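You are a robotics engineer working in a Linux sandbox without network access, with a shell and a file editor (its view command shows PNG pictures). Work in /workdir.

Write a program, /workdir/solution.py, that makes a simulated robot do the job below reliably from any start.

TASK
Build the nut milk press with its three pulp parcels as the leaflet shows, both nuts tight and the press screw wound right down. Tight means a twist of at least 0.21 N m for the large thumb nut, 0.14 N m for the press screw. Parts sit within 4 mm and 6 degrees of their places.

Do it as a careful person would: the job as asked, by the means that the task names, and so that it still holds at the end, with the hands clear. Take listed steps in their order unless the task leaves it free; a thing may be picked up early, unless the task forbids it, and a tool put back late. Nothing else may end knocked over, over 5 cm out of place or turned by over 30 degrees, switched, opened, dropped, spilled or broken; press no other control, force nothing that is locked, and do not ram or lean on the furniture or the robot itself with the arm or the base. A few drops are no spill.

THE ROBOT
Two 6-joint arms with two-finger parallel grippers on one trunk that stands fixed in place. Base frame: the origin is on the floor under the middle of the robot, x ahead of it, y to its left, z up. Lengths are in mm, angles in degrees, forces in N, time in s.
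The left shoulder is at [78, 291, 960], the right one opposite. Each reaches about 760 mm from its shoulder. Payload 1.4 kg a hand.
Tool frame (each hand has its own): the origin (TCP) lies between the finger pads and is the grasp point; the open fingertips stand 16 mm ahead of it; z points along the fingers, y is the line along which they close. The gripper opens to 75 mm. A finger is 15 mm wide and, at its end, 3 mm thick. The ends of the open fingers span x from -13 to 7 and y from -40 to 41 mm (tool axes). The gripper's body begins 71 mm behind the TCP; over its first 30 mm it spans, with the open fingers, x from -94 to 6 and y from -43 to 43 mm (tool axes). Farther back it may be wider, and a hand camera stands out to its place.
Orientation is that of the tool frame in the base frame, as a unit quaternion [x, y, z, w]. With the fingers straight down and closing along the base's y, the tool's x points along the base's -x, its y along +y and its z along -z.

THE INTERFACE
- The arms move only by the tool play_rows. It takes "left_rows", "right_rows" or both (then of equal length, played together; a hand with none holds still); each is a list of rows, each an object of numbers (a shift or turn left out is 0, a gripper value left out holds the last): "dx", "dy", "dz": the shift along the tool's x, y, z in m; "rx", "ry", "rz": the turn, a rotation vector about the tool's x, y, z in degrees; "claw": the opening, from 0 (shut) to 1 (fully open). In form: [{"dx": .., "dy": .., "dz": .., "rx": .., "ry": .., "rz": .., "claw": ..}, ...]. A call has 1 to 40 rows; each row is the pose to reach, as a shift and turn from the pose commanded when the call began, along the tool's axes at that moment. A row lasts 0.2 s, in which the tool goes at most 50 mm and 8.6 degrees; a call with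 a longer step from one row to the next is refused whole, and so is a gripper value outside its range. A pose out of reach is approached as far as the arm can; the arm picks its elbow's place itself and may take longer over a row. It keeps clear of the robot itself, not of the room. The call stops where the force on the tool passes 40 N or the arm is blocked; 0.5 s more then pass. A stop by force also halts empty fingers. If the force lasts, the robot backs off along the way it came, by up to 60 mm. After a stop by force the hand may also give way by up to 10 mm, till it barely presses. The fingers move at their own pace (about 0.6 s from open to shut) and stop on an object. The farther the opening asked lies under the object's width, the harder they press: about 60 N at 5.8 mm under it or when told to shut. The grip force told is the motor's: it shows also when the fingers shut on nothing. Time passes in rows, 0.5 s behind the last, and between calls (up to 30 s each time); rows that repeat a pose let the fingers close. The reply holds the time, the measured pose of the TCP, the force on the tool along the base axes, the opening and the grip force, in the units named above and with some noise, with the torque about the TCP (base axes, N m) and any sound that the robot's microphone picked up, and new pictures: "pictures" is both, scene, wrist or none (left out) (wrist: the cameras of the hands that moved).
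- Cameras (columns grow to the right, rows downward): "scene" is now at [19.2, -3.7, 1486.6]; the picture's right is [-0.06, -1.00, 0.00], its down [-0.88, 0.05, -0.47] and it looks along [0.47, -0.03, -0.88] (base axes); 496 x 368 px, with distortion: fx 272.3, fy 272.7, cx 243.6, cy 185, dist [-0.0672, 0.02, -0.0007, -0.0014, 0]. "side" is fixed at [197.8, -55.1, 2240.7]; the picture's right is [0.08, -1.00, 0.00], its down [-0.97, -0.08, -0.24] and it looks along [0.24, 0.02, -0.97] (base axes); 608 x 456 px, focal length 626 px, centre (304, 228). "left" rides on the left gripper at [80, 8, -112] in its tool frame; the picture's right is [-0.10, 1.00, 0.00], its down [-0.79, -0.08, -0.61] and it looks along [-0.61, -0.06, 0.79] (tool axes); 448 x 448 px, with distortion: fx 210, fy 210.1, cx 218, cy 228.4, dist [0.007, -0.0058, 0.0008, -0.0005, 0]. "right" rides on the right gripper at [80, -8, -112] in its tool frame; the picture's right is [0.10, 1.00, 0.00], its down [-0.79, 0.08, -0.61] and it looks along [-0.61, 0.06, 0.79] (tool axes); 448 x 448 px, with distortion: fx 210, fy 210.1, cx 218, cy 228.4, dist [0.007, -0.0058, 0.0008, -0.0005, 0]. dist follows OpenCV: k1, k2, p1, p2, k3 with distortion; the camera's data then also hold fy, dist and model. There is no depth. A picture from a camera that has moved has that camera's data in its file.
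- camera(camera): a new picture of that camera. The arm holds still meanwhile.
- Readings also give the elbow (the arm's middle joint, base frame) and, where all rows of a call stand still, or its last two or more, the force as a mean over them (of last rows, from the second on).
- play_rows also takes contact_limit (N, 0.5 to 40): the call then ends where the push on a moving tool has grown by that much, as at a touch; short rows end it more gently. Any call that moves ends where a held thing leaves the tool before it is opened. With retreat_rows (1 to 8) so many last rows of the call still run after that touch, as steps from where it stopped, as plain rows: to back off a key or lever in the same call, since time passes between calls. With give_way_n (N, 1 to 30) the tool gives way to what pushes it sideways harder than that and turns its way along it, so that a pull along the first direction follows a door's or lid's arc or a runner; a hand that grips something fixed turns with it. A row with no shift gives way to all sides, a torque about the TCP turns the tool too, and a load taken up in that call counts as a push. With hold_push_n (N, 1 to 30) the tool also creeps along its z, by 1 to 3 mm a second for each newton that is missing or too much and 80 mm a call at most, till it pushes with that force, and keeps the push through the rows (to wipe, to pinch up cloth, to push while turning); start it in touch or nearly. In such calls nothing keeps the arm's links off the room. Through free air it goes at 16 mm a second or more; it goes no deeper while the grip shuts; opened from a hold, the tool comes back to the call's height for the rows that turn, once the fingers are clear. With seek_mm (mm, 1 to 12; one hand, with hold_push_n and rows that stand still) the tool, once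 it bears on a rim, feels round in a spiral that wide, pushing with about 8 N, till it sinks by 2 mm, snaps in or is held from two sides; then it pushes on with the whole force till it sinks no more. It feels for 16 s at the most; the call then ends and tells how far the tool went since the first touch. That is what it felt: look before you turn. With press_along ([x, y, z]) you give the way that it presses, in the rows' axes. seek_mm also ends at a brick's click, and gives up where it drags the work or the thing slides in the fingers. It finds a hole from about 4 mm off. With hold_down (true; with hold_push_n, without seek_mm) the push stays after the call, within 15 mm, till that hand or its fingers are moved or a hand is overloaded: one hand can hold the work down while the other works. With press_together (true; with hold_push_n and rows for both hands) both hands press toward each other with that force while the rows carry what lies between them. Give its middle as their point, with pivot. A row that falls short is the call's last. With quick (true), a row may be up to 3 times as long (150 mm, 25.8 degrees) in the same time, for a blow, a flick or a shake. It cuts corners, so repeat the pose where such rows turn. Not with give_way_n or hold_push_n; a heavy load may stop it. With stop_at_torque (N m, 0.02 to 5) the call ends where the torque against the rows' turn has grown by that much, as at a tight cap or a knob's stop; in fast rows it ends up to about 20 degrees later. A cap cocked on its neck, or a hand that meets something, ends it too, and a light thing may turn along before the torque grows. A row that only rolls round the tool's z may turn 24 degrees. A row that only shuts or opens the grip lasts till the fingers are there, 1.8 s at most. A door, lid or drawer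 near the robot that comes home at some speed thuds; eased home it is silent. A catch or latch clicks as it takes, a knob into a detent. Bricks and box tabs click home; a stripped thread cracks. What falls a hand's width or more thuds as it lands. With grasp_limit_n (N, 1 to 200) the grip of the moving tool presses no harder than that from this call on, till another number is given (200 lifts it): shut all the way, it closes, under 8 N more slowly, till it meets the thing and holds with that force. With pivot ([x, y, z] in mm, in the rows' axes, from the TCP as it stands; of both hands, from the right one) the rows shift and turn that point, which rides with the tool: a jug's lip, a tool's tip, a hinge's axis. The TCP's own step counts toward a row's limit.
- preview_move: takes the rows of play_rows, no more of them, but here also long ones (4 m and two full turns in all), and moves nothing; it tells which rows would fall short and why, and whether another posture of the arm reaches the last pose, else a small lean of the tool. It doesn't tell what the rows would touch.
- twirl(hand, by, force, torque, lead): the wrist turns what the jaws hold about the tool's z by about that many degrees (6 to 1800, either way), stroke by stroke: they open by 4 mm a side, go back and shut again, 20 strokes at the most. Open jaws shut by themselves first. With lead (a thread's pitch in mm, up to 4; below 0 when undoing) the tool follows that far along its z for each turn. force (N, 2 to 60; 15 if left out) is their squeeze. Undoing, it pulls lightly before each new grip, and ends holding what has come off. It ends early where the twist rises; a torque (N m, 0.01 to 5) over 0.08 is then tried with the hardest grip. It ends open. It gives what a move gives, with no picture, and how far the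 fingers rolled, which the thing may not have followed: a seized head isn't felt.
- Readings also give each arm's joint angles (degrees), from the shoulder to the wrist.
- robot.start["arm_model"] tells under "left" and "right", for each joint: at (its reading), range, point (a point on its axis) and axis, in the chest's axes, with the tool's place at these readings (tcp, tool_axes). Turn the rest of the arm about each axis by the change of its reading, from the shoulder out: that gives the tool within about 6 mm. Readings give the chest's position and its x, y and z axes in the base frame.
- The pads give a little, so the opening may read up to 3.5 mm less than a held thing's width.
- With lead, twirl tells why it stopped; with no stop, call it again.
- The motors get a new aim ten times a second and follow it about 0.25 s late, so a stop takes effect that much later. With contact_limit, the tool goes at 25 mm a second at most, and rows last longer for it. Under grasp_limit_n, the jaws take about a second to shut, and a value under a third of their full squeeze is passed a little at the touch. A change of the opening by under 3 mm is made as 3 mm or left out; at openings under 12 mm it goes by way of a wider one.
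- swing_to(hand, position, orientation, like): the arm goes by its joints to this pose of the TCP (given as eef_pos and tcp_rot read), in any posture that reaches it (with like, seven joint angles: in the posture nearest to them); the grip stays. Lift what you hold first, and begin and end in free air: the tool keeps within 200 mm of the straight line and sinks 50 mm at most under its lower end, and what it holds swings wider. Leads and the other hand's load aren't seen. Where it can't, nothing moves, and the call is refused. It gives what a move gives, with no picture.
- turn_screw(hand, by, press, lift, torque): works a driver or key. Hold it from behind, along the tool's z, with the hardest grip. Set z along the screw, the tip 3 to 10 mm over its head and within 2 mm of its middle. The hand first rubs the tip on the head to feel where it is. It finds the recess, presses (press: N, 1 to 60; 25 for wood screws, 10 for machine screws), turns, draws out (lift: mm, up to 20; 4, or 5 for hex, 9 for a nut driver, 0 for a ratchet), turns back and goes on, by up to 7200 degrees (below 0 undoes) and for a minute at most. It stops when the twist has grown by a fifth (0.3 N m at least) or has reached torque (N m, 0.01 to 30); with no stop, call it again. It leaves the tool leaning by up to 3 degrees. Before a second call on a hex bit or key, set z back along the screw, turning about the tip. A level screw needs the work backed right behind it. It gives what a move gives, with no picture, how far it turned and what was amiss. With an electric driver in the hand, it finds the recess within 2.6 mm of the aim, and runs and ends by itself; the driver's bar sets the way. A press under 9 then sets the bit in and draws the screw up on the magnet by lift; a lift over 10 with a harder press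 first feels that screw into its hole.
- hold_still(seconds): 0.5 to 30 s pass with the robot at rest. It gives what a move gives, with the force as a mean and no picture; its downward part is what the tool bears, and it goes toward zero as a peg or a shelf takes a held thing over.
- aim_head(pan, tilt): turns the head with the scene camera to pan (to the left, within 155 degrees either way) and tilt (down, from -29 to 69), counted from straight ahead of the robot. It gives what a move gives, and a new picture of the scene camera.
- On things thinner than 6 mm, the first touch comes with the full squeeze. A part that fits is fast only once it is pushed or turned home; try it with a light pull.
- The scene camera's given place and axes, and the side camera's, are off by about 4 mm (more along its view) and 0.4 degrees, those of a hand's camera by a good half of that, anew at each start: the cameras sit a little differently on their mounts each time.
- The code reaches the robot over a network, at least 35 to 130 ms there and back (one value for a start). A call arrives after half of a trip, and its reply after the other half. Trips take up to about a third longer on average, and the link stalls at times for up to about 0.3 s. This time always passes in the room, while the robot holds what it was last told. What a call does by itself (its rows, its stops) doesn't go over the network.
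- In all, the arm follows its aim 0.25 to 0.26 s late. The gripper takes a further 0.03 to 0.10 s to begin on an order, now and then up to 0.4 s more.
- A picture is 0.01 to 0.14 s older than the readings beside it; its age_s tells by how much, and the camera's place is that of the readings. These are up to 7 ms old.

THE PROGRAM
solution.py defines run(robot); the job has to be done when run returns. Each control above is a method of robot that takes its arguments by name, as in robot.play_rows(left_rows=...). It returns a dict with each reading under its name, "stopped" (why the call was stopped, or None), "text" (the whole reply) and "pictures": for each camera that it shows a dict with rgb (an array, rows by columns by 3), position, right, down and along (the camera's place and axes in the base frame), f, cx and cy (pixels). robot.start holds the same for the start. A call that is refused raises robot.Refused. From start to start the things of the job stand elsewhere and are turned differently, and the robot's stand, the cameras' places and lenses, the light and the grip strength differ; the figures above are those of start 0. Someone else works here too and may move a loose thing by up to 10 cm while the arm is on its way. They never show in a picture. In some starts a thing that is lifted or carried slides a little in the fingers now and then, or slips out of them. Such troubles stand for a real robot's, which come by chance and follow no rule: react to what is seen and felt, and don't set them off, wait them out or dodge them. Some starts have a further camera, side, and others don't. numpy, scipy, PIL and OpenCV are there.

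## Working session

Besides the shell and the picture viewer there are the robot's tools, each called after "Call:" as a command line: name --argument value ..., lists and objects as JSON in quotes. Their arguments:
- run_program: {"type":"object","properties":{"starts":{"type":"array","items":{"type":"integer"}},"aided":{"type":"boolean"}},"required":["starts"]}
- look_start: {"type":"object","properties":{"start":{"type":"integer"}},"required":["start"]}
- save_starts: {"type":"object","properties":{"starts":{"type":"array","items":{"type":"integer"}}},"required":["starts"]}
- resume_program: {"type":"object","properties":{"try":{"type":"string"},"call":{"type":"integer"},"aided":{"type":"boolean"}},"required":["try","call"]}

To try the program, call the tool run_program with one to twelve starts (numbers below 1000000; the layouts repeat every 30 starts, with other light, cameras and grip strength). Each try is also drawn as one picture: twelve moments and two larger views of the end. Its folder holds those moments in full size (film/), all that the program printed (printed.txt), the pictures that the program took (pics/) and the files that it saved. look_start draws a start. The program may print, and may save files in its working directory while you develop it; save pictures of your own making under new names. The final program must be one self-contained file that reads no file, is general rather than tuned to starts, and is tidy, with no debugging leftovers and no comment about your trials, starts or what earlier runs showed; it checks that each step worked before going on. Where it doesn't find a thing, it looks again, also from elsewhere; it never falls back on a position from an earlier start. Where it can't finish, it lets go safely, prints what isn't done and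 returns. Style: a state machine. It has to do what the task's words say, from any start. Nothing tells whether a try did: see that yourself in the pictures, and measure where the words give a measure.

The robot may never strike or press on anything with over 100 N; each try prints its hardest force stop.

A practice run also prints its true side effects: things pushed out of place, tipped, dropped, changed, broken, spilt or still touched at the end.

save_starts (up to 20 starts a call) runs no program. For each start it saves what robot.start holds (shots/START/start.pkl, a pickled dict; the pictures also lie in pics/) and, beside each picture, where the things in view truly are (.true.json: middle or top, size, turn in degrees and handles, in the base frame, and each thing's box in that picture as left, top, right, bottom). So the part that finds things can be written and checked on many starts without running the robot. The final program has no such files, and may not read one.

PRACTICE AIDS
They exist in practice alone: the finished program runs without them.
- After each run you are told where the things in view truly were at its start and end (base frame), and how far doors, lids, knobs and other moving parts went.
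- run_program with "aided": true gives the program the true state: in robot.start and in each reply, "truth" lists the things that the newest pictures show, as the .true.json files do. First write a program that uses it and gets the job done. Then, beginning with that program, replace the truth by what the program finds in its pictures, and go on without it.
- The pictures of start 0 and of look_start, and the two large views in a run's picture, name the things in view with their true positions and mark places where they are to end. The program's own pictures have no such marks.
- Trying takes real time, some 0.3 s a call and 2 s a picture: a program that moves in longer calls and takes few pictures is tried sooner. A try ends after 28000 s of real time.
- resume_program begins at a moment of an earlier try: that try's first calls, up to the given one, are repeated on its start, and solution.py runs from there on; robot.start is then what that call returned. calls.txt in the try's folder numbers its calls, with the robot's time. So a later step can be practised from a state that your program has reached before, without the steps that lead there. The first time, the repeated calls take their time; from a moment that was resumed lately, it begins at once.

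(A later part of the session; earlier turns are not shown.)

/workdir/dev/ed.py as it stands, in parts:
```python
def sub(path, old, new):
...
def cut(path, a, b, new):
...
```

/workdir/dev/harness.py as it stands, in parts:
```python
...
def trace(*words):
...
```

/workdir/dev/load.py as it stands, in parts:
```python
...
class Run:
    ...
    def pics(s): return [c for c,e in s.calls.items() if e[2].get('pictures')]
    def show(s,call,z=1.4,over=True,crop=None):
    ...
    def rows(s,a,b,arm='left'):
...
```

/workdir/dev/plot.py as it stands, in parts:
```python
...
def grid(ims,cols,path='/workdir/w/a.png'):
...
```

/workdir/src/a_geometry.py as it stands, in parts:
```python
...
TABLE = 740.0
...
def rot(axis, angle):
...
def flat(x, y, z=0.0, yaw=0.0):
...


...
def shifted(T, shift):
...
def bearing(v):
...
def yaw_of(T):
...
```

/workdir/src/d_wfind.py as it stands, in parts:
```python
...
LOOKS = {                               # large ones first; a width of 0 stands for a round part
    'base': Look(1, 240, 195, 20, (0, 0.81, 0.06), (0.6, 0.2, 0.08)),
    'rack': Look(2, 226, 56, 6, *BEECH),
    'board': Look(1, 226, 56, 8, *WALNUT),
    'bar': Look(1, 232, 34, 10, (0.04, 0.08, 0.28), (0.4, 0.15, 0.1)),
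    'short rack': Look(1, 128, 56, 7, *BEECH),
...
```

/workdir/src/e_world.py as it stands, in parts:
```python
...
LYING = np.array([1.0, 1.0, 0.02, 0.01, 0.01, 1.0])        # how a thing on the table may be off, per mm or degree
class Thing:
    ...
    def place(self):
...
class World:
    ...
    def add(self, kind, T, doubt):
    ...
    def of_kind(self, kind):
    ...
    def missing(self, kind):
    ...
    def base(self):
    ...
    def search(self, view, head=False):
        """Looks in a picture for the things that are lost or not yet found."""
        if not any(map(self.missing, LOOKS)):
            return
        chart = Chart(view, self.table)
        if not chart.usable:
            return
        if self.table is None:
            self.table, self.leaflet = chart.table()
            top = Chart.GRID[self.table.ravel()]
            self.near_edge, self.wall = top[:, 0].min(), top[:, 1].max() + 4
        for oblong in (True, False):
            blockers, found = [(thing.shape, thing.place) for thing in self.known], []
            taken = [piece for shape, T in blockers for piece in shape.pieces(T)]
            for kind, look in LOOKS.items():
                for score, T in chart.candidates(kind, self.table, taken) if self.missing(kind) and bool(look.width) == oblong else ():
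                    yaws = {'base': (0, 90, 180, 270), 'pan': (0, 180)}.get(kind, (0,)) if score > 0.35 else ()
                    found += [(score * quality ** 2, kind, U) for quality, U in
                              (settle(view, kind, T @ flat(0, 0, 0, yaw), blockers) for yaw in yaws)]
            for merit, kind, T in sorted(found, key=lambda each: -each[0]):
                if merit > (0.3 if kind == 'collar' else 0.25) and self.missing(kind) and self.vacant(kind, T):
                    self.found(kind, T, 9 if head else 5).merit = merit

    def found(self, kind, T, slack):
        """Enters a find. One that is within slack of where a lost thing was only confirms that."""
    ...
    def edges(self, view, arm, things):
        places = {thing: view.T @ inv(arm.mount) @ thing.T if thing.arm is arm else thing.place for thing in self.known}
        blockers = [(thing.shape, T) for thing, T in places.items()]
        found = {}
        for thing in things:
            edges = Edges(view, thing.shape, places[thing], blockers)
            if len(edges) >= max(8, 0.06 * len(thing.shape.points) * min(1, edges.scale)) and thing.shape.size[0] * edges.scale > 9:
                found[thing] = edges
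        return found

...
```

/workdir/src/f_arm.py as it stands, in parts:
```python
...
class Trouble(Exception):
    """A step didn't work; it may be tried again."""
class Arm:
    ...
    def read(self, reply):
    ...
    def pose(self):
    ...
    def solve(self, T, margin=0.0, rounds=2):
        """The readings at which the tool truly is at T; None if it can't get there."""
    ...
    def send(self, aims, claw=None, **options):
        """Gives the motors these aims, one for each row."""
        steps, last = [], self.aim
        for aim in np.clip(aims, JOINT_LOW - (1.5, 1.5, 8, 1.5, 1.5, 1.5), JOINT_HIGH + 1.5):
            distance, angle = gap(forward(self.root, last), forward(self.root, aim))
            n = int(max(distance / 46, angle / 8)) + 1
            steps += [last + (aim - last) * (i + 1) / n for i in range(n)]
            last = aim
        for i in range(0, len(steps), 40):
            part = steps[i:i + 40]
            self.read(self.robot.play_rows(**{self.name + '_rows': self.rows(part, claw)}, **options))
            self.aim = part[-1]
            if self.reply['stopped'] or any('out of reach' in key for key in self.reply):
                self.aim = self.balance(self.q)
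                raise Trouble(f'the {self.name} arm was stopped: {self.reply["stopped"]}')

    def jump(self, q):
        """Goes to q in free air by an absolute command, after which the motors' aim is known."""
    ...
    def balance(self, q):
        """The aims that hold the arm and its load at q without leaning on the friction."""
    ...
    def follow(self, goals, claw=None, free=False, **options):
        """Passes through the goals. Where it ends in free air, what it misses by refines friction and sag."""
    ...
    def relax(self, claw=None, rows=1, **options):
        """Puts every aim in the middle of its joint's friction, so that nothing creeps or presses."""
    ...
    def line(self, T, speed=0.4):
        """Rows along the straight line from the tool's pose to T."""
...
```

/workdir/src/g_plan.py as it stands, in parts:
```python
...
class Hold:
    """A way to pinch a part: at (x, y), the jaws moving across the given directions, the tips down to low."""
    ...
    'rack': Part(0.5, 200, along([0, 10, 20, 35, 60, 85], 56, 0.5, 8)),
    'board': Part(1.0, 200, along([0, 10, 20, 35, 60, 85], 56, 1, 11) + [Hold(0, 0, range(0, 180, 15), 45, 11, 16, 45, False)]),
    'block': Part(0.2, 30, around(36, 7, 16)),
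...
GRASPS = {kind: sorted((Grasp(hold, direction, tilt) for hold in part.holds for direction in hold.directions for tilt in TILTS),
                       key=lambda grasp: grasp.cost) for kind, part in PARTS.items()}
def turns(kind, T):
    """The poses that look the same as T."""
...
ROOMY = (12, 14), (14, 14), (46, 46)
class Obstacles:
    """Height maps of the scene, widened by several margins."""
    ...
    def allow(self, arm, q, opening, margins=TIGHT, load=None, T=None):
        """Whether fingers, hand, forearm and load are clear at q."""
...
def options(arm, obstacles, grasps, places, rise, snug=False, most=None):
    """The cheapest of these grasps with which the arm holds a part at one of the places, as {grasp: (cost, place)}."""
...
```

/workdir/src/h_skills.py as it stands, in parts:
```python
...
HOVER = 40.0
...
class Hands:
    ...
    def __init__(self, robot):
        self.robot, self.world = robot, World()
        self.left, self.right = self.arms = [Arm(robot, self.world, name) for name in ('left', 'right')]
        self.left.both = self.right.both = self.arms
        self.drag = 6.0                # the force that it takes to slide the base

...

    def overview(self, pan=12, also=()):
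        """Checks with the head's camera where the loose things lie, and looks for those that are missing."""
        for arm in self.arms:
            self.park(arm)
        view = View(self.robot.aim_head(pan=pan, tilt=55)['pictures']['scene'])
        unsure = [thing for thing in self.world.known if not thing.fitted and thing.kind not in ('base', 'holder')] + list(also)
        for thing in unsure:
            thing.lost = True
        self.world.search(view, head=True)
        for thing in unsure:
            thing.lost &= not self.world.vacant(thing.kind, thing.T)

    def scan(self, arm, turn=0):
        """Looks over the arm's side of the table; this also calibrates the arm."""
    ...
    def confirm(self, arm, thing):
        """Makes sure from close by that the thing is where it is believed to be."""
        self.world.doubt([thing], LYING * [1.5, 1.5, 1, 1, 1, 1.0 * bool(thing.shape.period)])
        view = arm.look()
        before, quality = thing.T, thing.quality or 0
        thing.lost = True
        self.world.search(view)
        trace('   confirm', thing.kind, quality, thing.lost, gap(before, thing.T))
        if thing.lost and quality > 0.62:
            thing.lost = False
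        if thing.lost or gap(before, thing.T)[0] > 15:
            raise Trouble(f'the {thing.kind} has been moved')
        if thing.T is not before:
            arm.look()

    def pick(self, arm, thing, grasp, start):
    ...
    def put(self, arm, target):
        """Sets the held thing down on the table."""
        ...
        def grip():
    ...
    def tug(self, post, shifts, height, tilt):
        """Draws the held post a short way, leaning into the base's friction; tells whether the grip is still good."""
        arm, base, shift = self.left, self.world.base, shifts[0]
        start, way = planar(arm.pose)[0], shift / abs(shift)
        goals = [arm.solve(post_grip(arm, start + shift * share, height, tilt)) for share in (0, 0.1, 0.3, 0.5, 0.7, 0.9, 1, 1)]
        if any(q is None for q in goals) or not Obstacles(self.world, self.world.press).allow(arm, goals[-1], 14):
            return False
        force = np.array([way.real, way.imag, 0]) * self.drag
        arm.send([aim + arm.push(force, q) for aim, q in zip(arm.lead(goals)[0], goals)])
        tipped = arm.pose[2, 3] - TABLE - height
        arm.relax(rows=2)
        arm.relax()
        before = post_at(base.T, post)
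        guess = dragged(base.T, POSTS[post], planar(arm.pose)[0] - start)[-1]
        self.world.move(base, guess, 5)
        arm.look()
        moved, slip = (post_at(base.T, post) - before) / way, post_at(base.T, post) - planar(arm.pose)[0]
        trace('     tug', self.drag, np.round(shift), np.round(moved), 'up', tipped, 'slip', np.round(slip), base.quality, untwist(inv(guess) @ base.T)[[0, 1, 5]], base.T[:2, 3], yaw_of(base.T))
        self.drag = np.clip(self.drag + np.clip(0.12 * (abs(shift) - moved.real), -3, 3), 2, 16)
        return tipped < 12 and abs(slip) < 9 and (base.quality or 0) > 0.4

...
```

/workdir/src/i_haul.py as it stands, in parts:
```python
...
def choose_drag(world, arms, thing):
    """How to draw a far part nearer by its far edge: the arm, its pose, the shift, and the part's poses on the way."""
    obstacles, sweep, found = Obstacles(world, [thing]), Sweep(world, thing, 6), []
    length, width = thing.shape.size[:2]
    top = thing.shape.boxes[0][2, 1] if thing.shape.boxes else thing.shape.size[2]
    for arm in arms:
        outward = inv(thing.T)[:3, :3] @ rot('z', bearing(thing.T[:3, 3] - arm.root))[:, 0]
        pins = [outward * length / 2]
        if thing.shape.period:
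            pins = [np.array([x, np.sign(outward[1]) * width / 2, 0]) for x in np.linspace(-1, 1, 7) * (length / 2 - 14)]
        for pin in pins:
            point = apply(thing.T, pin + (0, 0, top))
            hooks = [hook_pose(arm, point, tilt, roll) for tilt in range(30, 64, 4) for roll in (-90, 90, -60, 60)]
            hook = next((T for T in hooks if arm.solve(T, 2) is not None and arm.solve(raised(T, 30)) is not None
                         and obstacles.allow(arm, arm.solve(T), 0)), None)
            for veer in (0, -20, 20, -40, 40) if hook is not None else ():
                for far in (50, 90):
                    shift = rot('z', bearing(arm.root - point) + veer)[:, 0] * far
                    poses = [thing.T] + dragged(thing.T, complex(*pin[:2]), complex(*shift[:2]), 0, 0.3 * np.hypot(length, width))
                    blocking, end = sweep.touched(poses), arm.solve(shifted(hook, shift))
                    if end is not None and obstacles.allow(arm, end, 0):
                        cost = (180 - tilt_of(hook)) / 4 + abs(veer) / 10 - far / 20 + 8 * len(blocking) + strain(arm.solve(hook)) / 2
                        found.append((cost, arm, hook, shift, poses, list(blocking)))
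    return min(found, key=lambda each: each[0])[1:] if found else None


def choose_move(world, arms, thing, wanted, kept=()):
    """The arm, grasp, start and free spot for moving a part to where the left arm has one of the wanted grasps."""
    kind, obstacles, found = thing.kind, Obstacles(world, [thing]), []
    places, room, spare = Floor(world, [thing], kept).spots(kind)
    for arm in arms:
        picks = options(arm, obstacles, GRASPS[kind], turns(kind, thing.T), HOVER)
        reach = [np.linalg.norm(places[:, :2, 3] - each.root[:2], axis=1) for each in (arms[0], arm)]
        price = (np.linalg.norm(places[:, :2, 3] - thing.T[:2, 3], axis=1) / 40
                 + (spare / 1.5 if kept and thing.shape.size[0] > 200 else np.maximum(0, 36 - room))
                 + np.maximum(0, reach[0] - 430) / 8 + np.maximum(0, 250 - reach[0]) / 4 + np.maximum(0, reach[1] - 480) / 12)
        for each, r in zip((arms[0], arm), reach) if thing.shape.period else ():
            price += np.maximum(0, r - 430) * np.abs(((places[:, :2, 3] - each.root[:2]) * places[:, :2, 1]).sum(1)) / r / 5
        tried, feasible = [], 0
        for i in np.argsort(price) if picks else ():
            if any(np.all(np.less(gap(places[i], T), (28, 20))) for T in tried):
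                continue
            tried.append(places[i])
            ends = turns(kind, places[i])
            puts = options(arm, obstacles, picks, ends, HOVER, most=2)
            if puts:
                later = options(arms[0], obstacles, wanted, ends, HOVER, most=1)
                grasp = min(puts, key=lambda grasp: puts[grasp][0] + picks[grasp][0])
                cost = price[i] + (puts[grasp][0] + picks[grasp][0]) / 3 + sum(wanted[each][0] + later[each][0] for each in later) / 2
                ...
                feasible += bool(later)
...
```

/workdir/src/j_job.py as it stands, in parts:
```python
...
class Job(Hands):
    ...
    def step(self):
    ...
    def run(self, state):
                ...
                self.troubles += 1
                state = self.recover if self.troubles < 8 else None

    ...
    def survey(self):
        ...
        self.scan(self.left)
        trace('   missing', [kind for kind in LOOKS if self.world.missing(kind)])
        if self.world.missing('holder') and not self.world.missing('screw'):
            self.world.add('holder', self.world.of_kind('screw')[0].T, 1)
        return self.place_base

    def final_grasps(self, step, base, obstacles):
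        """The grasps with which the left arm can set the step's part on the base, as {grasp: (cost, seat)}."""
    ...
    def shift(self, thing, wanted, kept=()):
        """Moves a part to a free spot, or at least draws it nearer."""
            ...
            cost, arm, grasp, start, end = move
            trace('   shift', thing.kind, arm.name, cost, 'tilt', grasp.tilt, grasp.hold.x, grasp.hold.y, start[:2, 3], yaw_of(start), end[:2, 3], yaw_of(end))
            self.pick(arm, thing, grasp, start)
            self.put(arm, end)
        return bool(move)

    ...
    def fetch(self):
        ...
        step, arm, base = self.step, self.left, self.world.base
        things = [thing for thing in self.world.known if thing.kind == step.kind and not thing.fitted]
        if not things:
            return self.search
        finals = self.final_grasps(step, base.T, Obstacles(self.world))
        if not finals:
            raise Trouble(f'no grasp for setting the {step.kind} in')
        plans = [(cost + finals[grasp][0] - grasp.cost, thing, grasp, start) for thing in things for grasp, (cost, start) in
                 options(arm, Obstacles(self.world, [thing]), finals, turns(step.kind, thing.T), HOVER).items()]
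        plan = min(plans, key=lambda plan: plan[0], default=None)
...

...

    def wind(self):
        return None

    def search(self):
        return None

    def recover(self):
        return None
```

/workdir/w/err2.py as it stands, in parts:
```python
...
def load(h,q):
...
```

Call:
run_program --starts '[2,39,46]'

```text
start 2: the program ran to its end; ended at 67 s after 32 calls; force stops 0; side effects: none; picture: runs/014_start2/film.png
truly, at the start (base frame, mm): press base middle [437.0, 300.0, 846.0], turned -99.0 degrees; catch cup middle [256.0, 125.0, 758.0], turned 0.0 degrees; brass sieve middle [227.0, 7.0, 752.0], turned -123.0 degrees; drip pan middle [538.0, 78.0, 748.0], turned -90.0 degrees; short drain rack middle [706.0, 18.0, 745.0], turned 17.0 degrees; pulp parcel middle [362.0, 115.0, 748.0], turned 13.0 degrees; long press rack middle [381.0, 622.0, 744.0], turned 93.0 degrees; pulp parcel middle [385.0, 32.0, 748.0], turned 2.0 degrees; long press rack middle [463.0, 566.0, 744.0], turned -89.0 degrees; pulp parcel middle [326.0, -162.0, 748.0], turned -92.0 degrees; pressing board middle [566.0, 580.0, 748.0], turned 86.0 degrees; red thrust block middle [192.0, 518.0, 748.0], turned -39.0 degrees; green cross bar middle [281.0, 640.0, 747.0], turned 95.0 degrees; steel collar middle [455.0, -86.0, 744.0], turned 77.0 degrees; steel collar middle [394.0, -63.0, 744.0], turned 132.0 degrees; large thumb nut middle [299.0, -14.0, 747.0], turned -95.0 degrees
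truly, at the end (base frame, mm): press base middle [437.0, 300.0, 846.0], turned -99.0 degrees; catch cup middle [256.0, 125.0, 758.0], turned 0.0 degrees; brass sieve middle [227.0, 7.0, 752.0], turned -123.0 degrees; drip pan middle [538.0, 78.0, 748.0], turned -90.0 degrees; short drain rack middle [706.0, 18.0, 745.0], turned 17.0 degrees; pulp parcel middle [362.0, 115.0, 748.0], turned 13.0 degrees; long press rack middle [381.0, 622.0, 744.0], turned 93.0 degrees; pulp parcel middle [420.0, -16.0, 748.0], turned -3.0 degrees; long press rack middle [463.0, 566.0, 744.0], turned -89.0 degrees; pulp parcel middle [326.0, -162.0, 748.0], turned -92.0 degrees; pressing board middle [566.0, 580.0, 748.0], turned 86.0 degrees; red thrust block middle [192.0, 518.0, 748.0], turned -39.0 degrees; green cross bar middle [281.0, 640.0, 747.0], turned 95.0 degrees; steel collar middle [455.0, -86.0, 744.0], turned 77.0 degrees; steel collar middle [394.0, -63.0, 744.0], turned 132.0 degrees; large thumb nut middle [299.0, -14.0, 747.0], turned -95.0 degrees
[0] wake step 0 call 0 t 0 real 0
[1] survey step 0 call 2 t 3 real 2
   missing []
[2] place_base step 0 call 30 t 57 real 60
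   base [443. 305.] -98.01 380 [435.3 408.4]
   plan 0111111 [345.5 156.9] -126.51 ['parcel', 'parcel', 'cup']
   shift parcel left 17.08 tilt 0 0 0 [392.4  35.3] 3.03 [270. 434.] 0.00
   confirm parcel 0.33 False (np.float64(60.725487511974585), np.float64(5.971702989948404))
Trouble: the parcel has been moved
[3] recover step 0 call 32 t 67 real 71

start 39: the program ran to its end; ended at 86 s after 41 calls; force stops 0; side effects: none; picture: runs/014_start39/film.png
truly, at the start (base frame, mm): press base middle [510.0, 203.0, 846.0], turned -92.0 degrees; catch cup middle [356.0, 170.0, 758.0], turned -90.0 degrees; brass sieve middle [361.0, -253.0, 752.0], turned 117.0 degrees; drip pan middle [659.0, -44.0, 748.0], turned -69.0 degrees; short drain rack middle [671.0, -201.0, 745.0], turned 173.0 degrees; pulp parcel middle [401.0, 21.0, 748.0], turned 11.0 degrees; long press rack middle [277.0, 257.0, 744.0], turned 95.0 degrees; pulp parcel middle [413.0, -88.0, 748.0], turned 10.0 degrees; long press rack middle [513.0, 465.0, 744.0], turned -90.0 degrees; pulp parcel middle [493.0, -202.0, 748.0], turned -89.0 degrees; pressing board middle [598.0, 460.0, 748.0], turned -90.0 degrees; red thrust block middle [341.0, 104.0, 748.0], turned -10.0 degrees; green cross bar middle [372.0, 561.0, 747.0], turned 134.0 degrees; steel collar middle [427.0, -174.0, 744.0], turned 143.0 degrees; steel collar middle [381.0, -178.0, 744.0], turned -88.0 degrees; large thumb nut middle [312.0, -25.0, 747.0], turned -22.0 degrees
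truly, at the end (base frame, mm): press base middle [510.0, 203.0, 846.0], turned -92.0 degrees; catch cup middle [356.0, 170.0, 758.0], turned -90.0 degrees; brass sieve middle [361.0, -253.0, 752.0], turned 117.0 degrees; drip pan middle [659.0, -44.0, 748.0], turned -69.0 degrees; short drain rack middle [671.0, -201.0, 745.0], turned 173.0 degrees; pulp parcel middle [401.0, 21.0, 748.0], turned 11.0 degrees; long press rack middle [277.0, 257.0, 744.0], turned 95.0 degrees; pulp parcel middle [413.0, -88.0, 748.0], turned 10.0 degrees; long press rack middle [510.0, 466.0, 744.0], turned -92.0 degrees; pulp parcel middle [493.0, -202.0, 748.0], turned -89.0 degrees; pressing board middle [598.0, 462.0, 748.0], turned -106.0 degrees; red thrust block middle [341.0, 104.0, 748.0], turned -10.0 degrees; green cross bar middle [372.0, 561.0, 747.0], turned 134.0 degrees; steel collar middle [427.0, -174.0, 744.0], turned 143.0 degrees; steel collar middle [381.0, -178.0, 744.0], turned -88.0 degrees; large thumb nut middle [312.0, -25.0, 747.0], turned -22.0 degrees
[0] wake step 0 call 0 t 0 real 0
[1] survey step 0 call 2 t 2 real 1
   missing ['holder']
[2] place_base step 0 call 30 t 57 real 63
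   base [514.3 207.1] -91.93 348 [485.6 515.6]
   plan 0000000001111 [329.2 412.6] -72.31 ['rack', 'board', 'bar', 'rack']
   shift board left 118.07 tilt -15 0 0 [602.1 465.4] 90.11 [382. 672.] -30.00
   confirm board 0.80 False (np.float64(0.0), np.float64(0.0))
     trim [1.6 3.8 1.4] 1.43
   at grasp [-0.7  0.1  1.2 -0.1 -0.  -0. ]
   closed 55.20 56.10
Trouble: the jaws missed the board
[3] recover step 0 call 41 t 86 real 94

start 46: the program ran to its end; ended at 321 s after 199 calls; force stops 0; side effects: none; picture: runs/014_start46/film.png
truly, at the start (base frame, mm): press base middle [502.0, 147.0, 846.0], turned -81.0 degrees; catch cup middle [225.0, 426.0, 758.0], turned 33.0 degrees; brass sieve middle [239.0, 100.0, 752.0], turned 106.0 degrees; drip pan middle [540.0, -84.0, 748.0], turned 5.0 degrees; short drain rack middle [664.0, -196.0, 745.0], turned 86.0 degrees; pulp parcel middle [314.0, -22.0, 748.0], turned 26.0 degrees; long press rack middle [382.0, 410.0, 744.0], turned -92.0 degrees; pulp parcel middle [391.0, -167.0, 748.0], turned 0.0 degrees; long press rack middle [487.0, 445.0, 744.0], turned 102.0 degrees; pulp parcel middle [332.0, -296.0, 748.0], turned -10.0 degrees; pressing board middle [599.0, 514.0, 748.0], turned -98.0 degrees; red thrust block middle [233.0, 221.0, 748.0], turned -31.0 degrees; green cross bar middle [298.0, 429.0, 747.0], turned -90.0 degrees; steel collar middle [335.0, 99.0, 744.0], turned -69.0 degrees; steel collar middle [234.0, -208.0, 744.0], turned -158.0 degrees; large thumb nut middle [261.0, -108.0, 747.0], turned -108.0 degrees
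truly, at the end (base frame, mm): press base middle [420.0, 373.0, 846.0], turned -62.0 degrees; catch cup middle [228.0, 24.0, 758.0], turned -87.0 degrees; brass sieve middle [239.0, 100.0, 752.0], turned 106.0 degrees; drip pan middle [540.0, -84.0, 748.0], turned 5.0 degrees; short drain rack middle [664.0, -196.0, 745.0], turned 86.0 degrees; pulp parcel middle [314.0, -22.0, 748.0], turned 26.0 degrees; long press rack middle [395.0, 586.0, 744.0], turned 165.0 degrees; pulp parcel middle [391.0, -167.0, 748.0], turned 0.0 degrees; long press rack middle [226.0, 610.0, 744.0], turned 90.0 degrees; pulp parcel middle [332.0, -296.0, 748.0], turned -10.0 degrees; pressing board middle [599.0, 514.0, 748.0], turned -98.0 degrees; red thrust block middle [233.0, 221.0, 748.0], turned -31.0 degrees; green cross bar middle [395.0, 656.0, 747.0], turned 165.0 degrees; steel collar middle [335.0, 99.0, 744.0], turned -69.0 degrees; steel collar middle [234.0, -208.0, 744.0], turned -158.0 degrees; large thumb nut middle [261.0, -108.0, 747.0], turned -108.0 degrees
 [224.8 430.5] 60.00 [228.  28.] -60.00
   confirm cup 0.73 True (np.float64(0.0), np.float64(0.0))
     trim [1.] 0.96
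   at grasp [ 0.7  0.5 -0.3 -0.1  0.4  0.1]
   closed 54.10 16.60
   lifted 0.64 [-0.3 -0.3 -0.2 -0.1 -0.5  0. ] z 40.37
   put [-1.  -0.4  0.5  0.   0.3 -0.3]
[6] place_base step 0 call 124 t 194 real 197
   base [500.1 150. ] -81.78 356 [456.7 539. ]
   plan 11111111111 [351.6 370.7] -83.44 []
   post 1 85 65 0.82 14.20
     tug 6.00 (9+15j) (2-0j) up 0.33 slip (-2+2j) None [ 0.  0. -0.] [500.5 152.3] -81.48
[7] place_base step 0 call 139 t 220 real 228
   base [500.5 152.3] -81.48 358 [456.3 538.7]
   plan 111111110 [358.6 378.1] -77.37 []
   post 1 85 65 0.83 14.20
     tug 7.83 (2+42j) (31-2j) up 0.25 slip (-3+2j) None [0. 0. 0.] [498.6 179.5] -79.18
[8] place_base step 0 call 154 t 255 real 262
   base [498.6 179.5] -79.18 358 [448.3 528.1]
   plan 000000111 [343.8 383.8] -71.48 []
   post 0 85 65 0.74 13.60
     tug 9.15 (-35+25j) (36+8j) up -0.94 slip (-5-1j) 0.71 [2.1 2.9 1.9] [480.2 188.4] -70.87
     tug 10.07 (-20+35j) (27+5j) up -0.84 slip (-5-1j) 0.72 [1.1 1.3 0.7] [468.9 209.9] -67.09
     tug 11.62 (-20+35j) (36+2j) up -1.00 slip (-5-2j) 0.71 [1.1 3.  1.8] [456.6 241.5] -62.57
     tug 12.05 (-20+35j) (37+2j) up -0.67 slip (-5-1j) 0.72 [-0.7  2.1  1.3] [442.1 273.4] -59.20
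     tug 12.46 (-0+40j) (32-1j) up -0.41 slip (-7-2j) 0.75 [ 0.4 -3.4 -1.1] [436.7 304.3] -63.08
     tug 13.37 (-20+35j) (37+0j) up -0.15 slip (-6-3j) 0.76 [1.2 4.2 2.6] [425.1 338.2] -58.68
     tug 13.68 40j (37-1j) up -0.28 slip (-7-4j) 0.73 [ 1.1 -1.  -0.1] [421.  374.2] -61.89
     tug 14.01 (-18+0j) (21+1j) up -3.87 slip (-7-5j) 0.73 [-0.7 -0.2  0.3] [407.8 375.4] -57.57
     tug 13.70 (18+0j) (19+1j) up 0.82 slip (-9-5j) 0.74 [-0.9 -2.8 -0.3] [419.  374.2] -62.23
Traceback (most recent call last):
  File "solution.py", line 2016, in run
    main(job, state)
    ~~~~^^^^^^^^^^^^
  File "solution.py", line 2007, in main
    def main(job, state): job.run(state)
                          ~~~~~~~^^^^^^^
  File "solution.py", line 1828, in run
    state = state()
  File "solution.py", line 1896, in place_base
    self.pull(site.clear_part(steps, tolerated), tolerated)
    ~~~~~~~~~^^^^^^^^^^^^^^^^^^^^^^^^^^^^^^^^^^^^^^^^^^^^^^
  File "solution.py", line 1491, in pull
    self.overview(also=[base] * ((base.quality or 0) < 0.5))
                       ~~~~~~~^~~~~~~~~~~~~~~~~~~~~~~~~~~~~
TypeError: can't multiply sequence by non-int of type 'numpy.bool'
```

```bash
cd /workdir; cat > w/t.py <<'E'
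exec(open('/workdir/dev/load.py').read())
r=Run('014_start46'); print(r.pics())
ps=r.pics()
grid([r.show(c,1.0) for c in ps if c>124][:12],4)
r=Run('014_start39'); print(r.pics()); r.rows(30,41)
grid([r.show(r.pics()[-1],2)],1,'/workdir/w/b.png')
E
python w/t.py; head -50 runs/014_start46/printed.txt
```

```text
[5, 7, 9, 11, 13, 15, 17, 20, 22, 24, 26, 28, 30, 32, 44, 47, 55, 57, 69, 72, 80, 82, 92, 95, 103, 105, 113, 116, 124, 126, 134, 139, 141, 149, 154, 156, 164, 168, 172, 176, 180, 184, 188, 192, 196]
[5, 7, 9, 11, 13, 15, 17, 20, 22, 24, 26, 28, 30, 32]
31 play_rows 21 [599.8, 461.6, 806.6] [-8.9, 74.9, 28.1, 73.0, 102.6, -110.3] [-7.3, -0.4, 1.1] [-0.11, 0.07, 0.03] 67.0 0.1 
33 play_rows 6 [606.6, 460.8, 782.4] [-8.8, 77.4, 28.5, 69.2, 102.0, -110.4] [-2.0, -0.4, 2.5] [0.03, 0.09, 0.05] 67.0 0.1 
34 play_rows 8 [596.1, 464.5, 760.5] [-9.2, 78.8, 30.6, 68.1, 102.6, -110.5] [-5.3, -1.2, 2.7] [-0.08, 0.06, 0.04] 67.0 0.2 
35 play_rows 2 [599.9, 462.2, 763.0] [-9.0, 79.4, 28.7, 68.8, 102.4, -110.3] [4.4, 1.4, 0.2] [-0.03, 0.05, 0.0] 67.0 0.0 
36 play_rows 2 [598.2, 461.5, 758.3] [-9.0, 79.2, 30.1, 67.9, 102.2, -110.3] [0.0, 0.4, -0.2] [-0.02, 0.04, -0.02] 67.0 0.1 
37 play_rows 1 [597.9, 461.8, 758.3] [-9.0, 79.0, 30.4, 67.7, 102.2, -110.3] [0.3, -0.7, 0.5] [0.01, -0.02, 0.03] 67.0 0.1 
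38 play_rows 1 [598.8, 462.1, 759.1] [-9.0, 79.2, 30.0, 67.8, 102.4, -110.1] [0.4, -0.9, -0.2] [-0.03, 0.0, 0.03] 55.2 56.1 
39 play_rows 1 [598.8, 462.1, 759.1] [-9.0, 79.2, 30.0, 67.8, 102.4, -110.1] [0.1, 0.4, -0.5] [-0.01, -0.03, 0.03] 55.2 56.1 
40 play_rows 1 [598.8, 462.3, 759.1] [-9.0, 79.2, 30.0, 67.8, 102.4, -110.1] [0.1, 0.1, 0.4] [-0.02, 0.0, 0.03] 67.3 0.0 
41 play_rows 1 [598.8, 462.3, 759.1] [-9.0, 79.2, 30.0, 67.8, 102.4, -110.1] [-0.5, -0.6, -0.5] [-0.04, -0.02, -0.01] 67.3 0.1 
[0] wake step 0 call 0 t 0 real 0
[1] survey step 0 call 2 t 2 real 1
   missing ['holder']
[2] place_base step 0 call 30 t 58 real 59
   base [500.  150.1] -81.92 364 [456.8 538.8]
   plan 11111111111 [351.6 370.7] -83.44 ['rack', 'rack', 'bar', 'cup']
   shift rack left 46.54 tilt 0 0 0 [487.2 446.6] 101.71 [228. 616.] 90.00
   confirm rack 0.80 False (np.float64(0.0), np.float64(0.0))
     trim [1.7 1.9 1.8 1.6] 1.58
   at grasp [ 0.1 -0.3 -1.5 -0.   0.1 -0. ]
   closed 55.00 56.00
   lifted 0.72 [ 1.1 -0.2 -0.3  0.2  0.5 -0. ] z 33.95
   put [-2.   1.  -1.   0.2  0.4 -0.1]
[3] place_base step 0 call 55 t 96 real 97
   base [500.  150.2] -81.92 364 [456.8 538.7]
   plan 11111111111 [351.6 370.7] -83.44 ['rack', 'bar', 'cup']
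   shift rack left 58.61 tilt 0 0 0 [382.4 413.4] 87.31 [396. 588.] -15.00
   confirm rack 0.81 False (np.float64(0.0), np.float64(0.0))
     trim [1.9 1.6 1.6 1.5] 1.59
   at grasp [ 0.8  0.8 -1.1 -0.3  0.2  0.1]
   closed 55.00 55.50
   lifted 0.73 [-0.5 -0.2 -0.5  1.3  0.6  0.1] z 37.97
   put [ 0.2  1.6  0.2  0.3 -0.  -0.1]
[4] place_base step 0 call 80 t 129 real 131
   base [499.8 150. ] -81.86 360 [456.5 538.7]
   plan 11111111111 [351.6 370.7] -83.44 ['bar', 'cup']
   shift bar left 64.21 tilt 0 0 0 [298.6 431.6] 90.00 [396. 658.] -15.00
   confirm bar 0.84 False (np.float64(0.0), np.float64(3.1945284701301985e-06))
     trim [1.7 1.6 1.4] 1.43
   at grasp [ 0.7  1.3 -0.2 -0.3  0.3  0. ]
   closed 33.80 56.30
   lifted 0.80 [ 0.3 -0.   0.1  0.3 -0.5  0. ] z 36.49
   put [ 0.8  1.1  0.7  0.4 -0.3 -0.1]
[5] place_base step 0 call 103 t 162 real 166
   base [499.7 149.9] -81.87 360 [456.4 538.6]
   plan 11111111111 [351.6 370.7] -83.44 ['cup']
   shift cup left 25.20 tilt 0 0 0 [224.8 430.5] 60.00 [228.  28.] -60.00
   confirm cup 0.73 True (np.float64(0.0), np.float64(0.0))
     trim [1.] 0.96
   at grasp [ 0.7  0.5 -0.3 -0.1  0.4  0.1]
   closed 54.10 16.60
   lifted 0.64 [-0.3 -0.3 -0.2 -0.1 -0.5  0. ] z 40.37
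   put [-1.  -0.4  0.5  0.   0.3 -0.3]
[6] place_base step 0 call 124 t 194 real 197
   base [500.1 150. ] -81.78 356 [456.7 539. ]
   plan 11111111111 [351.6 370.7] -83.44 []
   post 1 85 65 0.82 14.20
     tug 6.00 (9+15j) (2-0j) up 0.33 slip (-2+2j) None [ 0.  0. -0.] [500.5 152.3] -81.48
[7] place_base step 0 call 139 t 220 real 228
   base [500.5 152.3] -81.48 358 [456.3 538.7]
```

View /workdir/w/a.png

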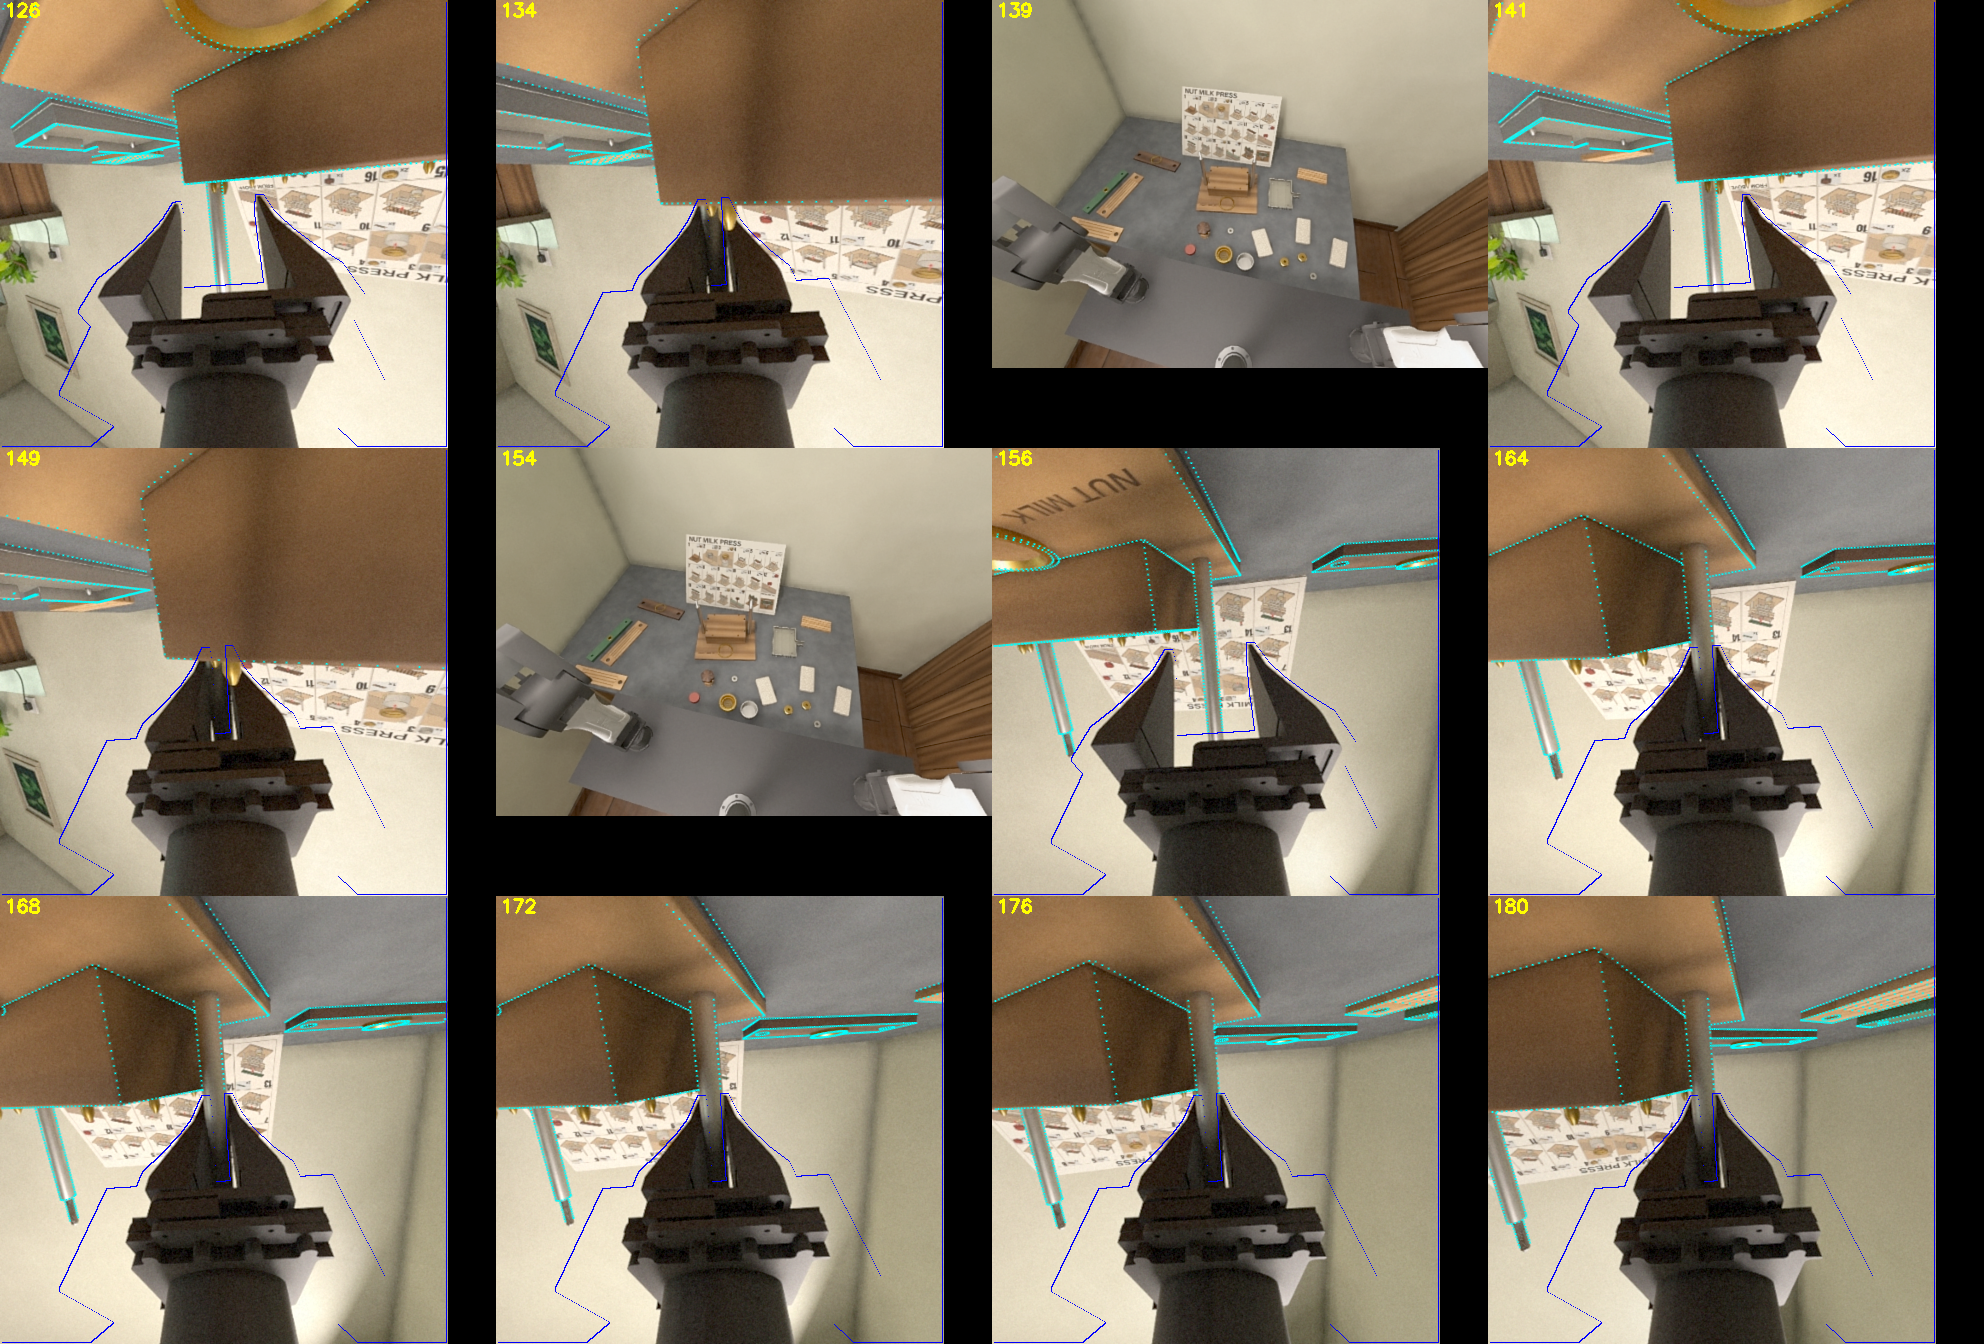

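View /workdir/w/b.png

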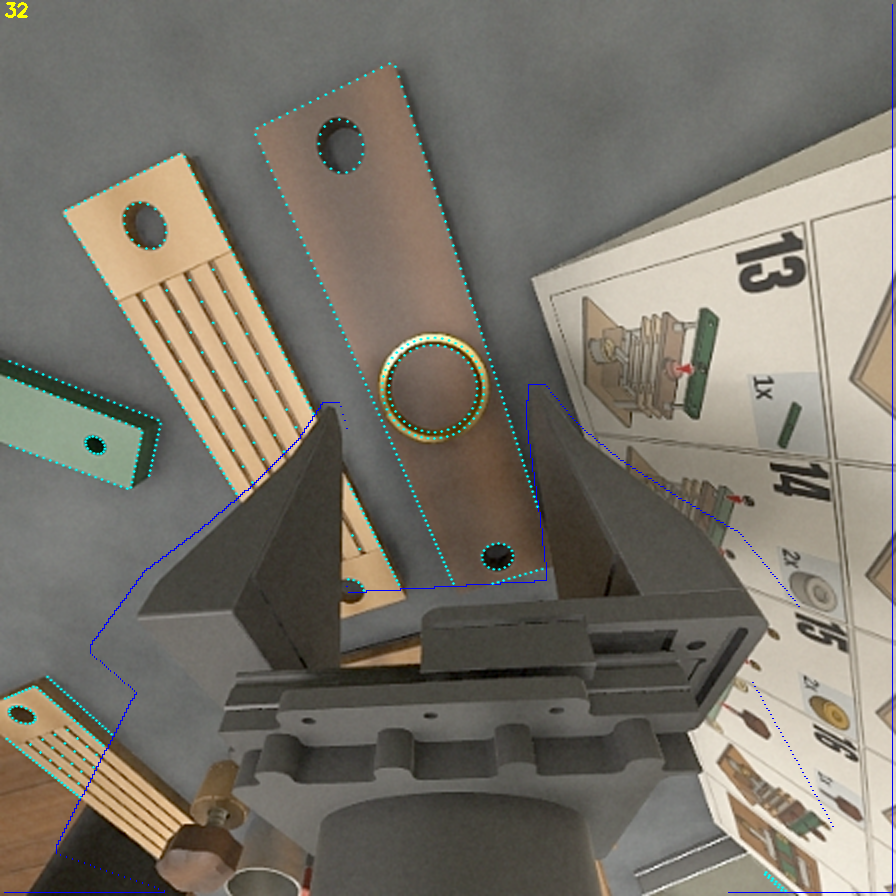

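```bash
cd /workdir; cat > w/e.py <<'E'
exec(open('/workdir/dev/ed.py').read())
sub('src/g_plan.py',"Hold(0, 0, range(0, 180, 15), 45, 11, 16, 45, False)","Hold(0, 0, range(45, 136, 15), 45, 10.5, 16, 45, False)")
sub('src/e_world.py',"len(edges) >= max(8, 0.06 * len(thing.shape.points) * min(1, edges.scale))","len(edges) >= np.clip(0.06 * len(thing.shape.points) * min(1, edges.scale), 8, 30)")
sub('src/e_world.py',"self.found(kind, T, 9 if head else 5).merit = merit","self.found(kind, T, 9 if head else 5)")
sub('src/e_world.py',"        thing.lost = False\n        return thing\n\n    def move","        thing.lost = False\n\n    def move")
sub('src/h_skills.py',"self.overview(also=[base] * ((base.quality or 0) < 0.5))","self.overview(also=[] if (base.quality or 0) > 0.5 else [base])")
sub('src/h_skills.py',"        return tipped < 12 and abs(slip) < 9 and (base.quality or 0) > 0.4",
"        outward = (slip * np.exp(-1j * np.radians(bearing(arm.pose[:2, 2])))).real\n        return tipped < 12 and outward < 7 and abs(slip) < 16 and (base.quality or 0) > 0.4")
sub('src/h_skills.py',"self.drag = 6.0 ","self.drag = 10.0")
sub('src/f_arm.py',"                self.aim = self.balance(self.q)\n                raise","                self.aim = self.q.copy()\n                raise")
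sub('src/i_haul.py',"""    for arm in arms:
        picks = options(arm, obstacles, GRASPS[kind], turns(kind, thing.T), HOVER)
""","""    for arm in [thing.arm] if thing.arm else arms:
        picks = {arm.grasp: (0, None)} if thing.arm else options(arm, obstacles, GRASPS[kind], turns(kind, thing.T), HOVER)
""")
sub('src/i_haul.py',"places[:, :2, 3] - thing.T[:2, 3], axis=1) / 40","places[:, :2, 3] - thing.place[:2, 3], axis=1) / 40")
sub('src/h_skills.py',"    def overview(self","""    def back_off(self, arm):
        \"\"\"Takes the hand up until it is clear, drawing it in where the arm is too short for that.\"\"\"
        obstacles = Obstacles(self.world)
        for _ in range(10):
            if obstacles.allow(arm, arm.q, arm.opening, ROOMY, arm.held):
                break
            inward = -rot('z', arm.q[0])[:, 0]
            ends = [shifted(arm.pose, inward * far + (0, 0, 30 - far)) for far in (0, 10, 20, 30)]
            arm.follow(arm.line(next((T for T in ends if arm.solve(T) is not None), ends[-1]), 0.3))

    def overview(self""")
cut('src/j_job.py',"    def wind(self):",None,'''    def wind(self):
        return None

    def search(self):
        """Looks for what is missing, with the head and then with the hands' cameras from further places."""
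        looks = [lambda: self.overview(), lambda: self.overview(-18), lambda: self.overview(40), lambda: self.scan(self.left, -16),
                 lambda: self.scan(self.right), lambda: self.scan(self.left, 16), lambda: self.scan(self.right, 32)]
        for look in looks:
            if any(self.world.missing(kind) for kind in LOOKS if kind != 'holder'):
                look()
        trace('   missing', [kind for kind in LOOKS if self.world.missing(kind)])
        if self.world.missing('holder') and not self.world.missing('screw'):
            self.world.add('holder', self.world.of_kind('screw')[0].T, 1)
        if self.world.missing('base') or not self.loose(self.step.kind):
            raise Trouble(f'the {"base" if self.world.missing("base") else self.step.kind} is nowhere to be seen')
        return self.fetch if self.done else self.place_base

    def recover(self):
        """Takes the hands clear and sets down what they still hold."""
        self.haul = None
        for arm in self.arms:
            thing = arm.held
            arm.relax(rows=2)
            if thing and abs(arm.opening - arm.grasp.hold.width + 1) > 5:
                self.world.put(thing, flat(*thing.place[:2, 3], TABLE, yaw_of(thing.place)), LYING)
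                thing.lost, arm.held = True, None
            if not arm.held and arm.opening < 30:
                arm.grip(arm.opening + 25)
            self.back_off(arm)
            arm.jump(arm.q)
            if arm.held:
                self.shift(thing, {})
        self.overview()
        return self.search
''')
sub('src/j_job.py',"""        trace('   missing', [kind for kind in LOOKS if self.world.missing(kind)])
        if self.world.missing('holder') and not self.world.missing('screw'):
            self.world.add('holder', self.world.of_kind('screw')[0].T, 1)
        return self.place_base

    def final""","""        return self.search

    def loose(self, kind):
        return [thing for thing in self.world.known if thing.kind == kind and not thing.fitted]

    def final""")
sub('src/j_job.py',"things = [thing for thing in self.world.known if thing.kind == step.kind and not thing.fitted]\n        if not things","things = self.loose(step.kind)\n        if not things")
sub('src/j_job.py',"""            trace('   shift', thing.kind, arm.name, cost, 'tilt', grasp.tilt, grasp.hold.x, grasp.hold.y, start[:2, 3], yaw_of(start), end[:2, 3], yaw_of(end))
            self.pick(arm, thing, grasp, start)
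""","""            trace('   shift', thing.kind, arm.name, cost, 'tilt', grasp.tilt, grasp.hold.x, grasp.hold.y, thing.place[:2, 3], yaw_of(thing.place), end[:2, 3], yaw_of(end))
            if not thing.arm:
                self.pick(arm, thing, grasp, start)
""")
sub('src/j_job.py',"state = self.recover if self.troubles < 8 else None","state = self.recover if self.troubles < 3 else None")
E
python w/e.py; python dev/mk.py
```

```text
(no output)
```

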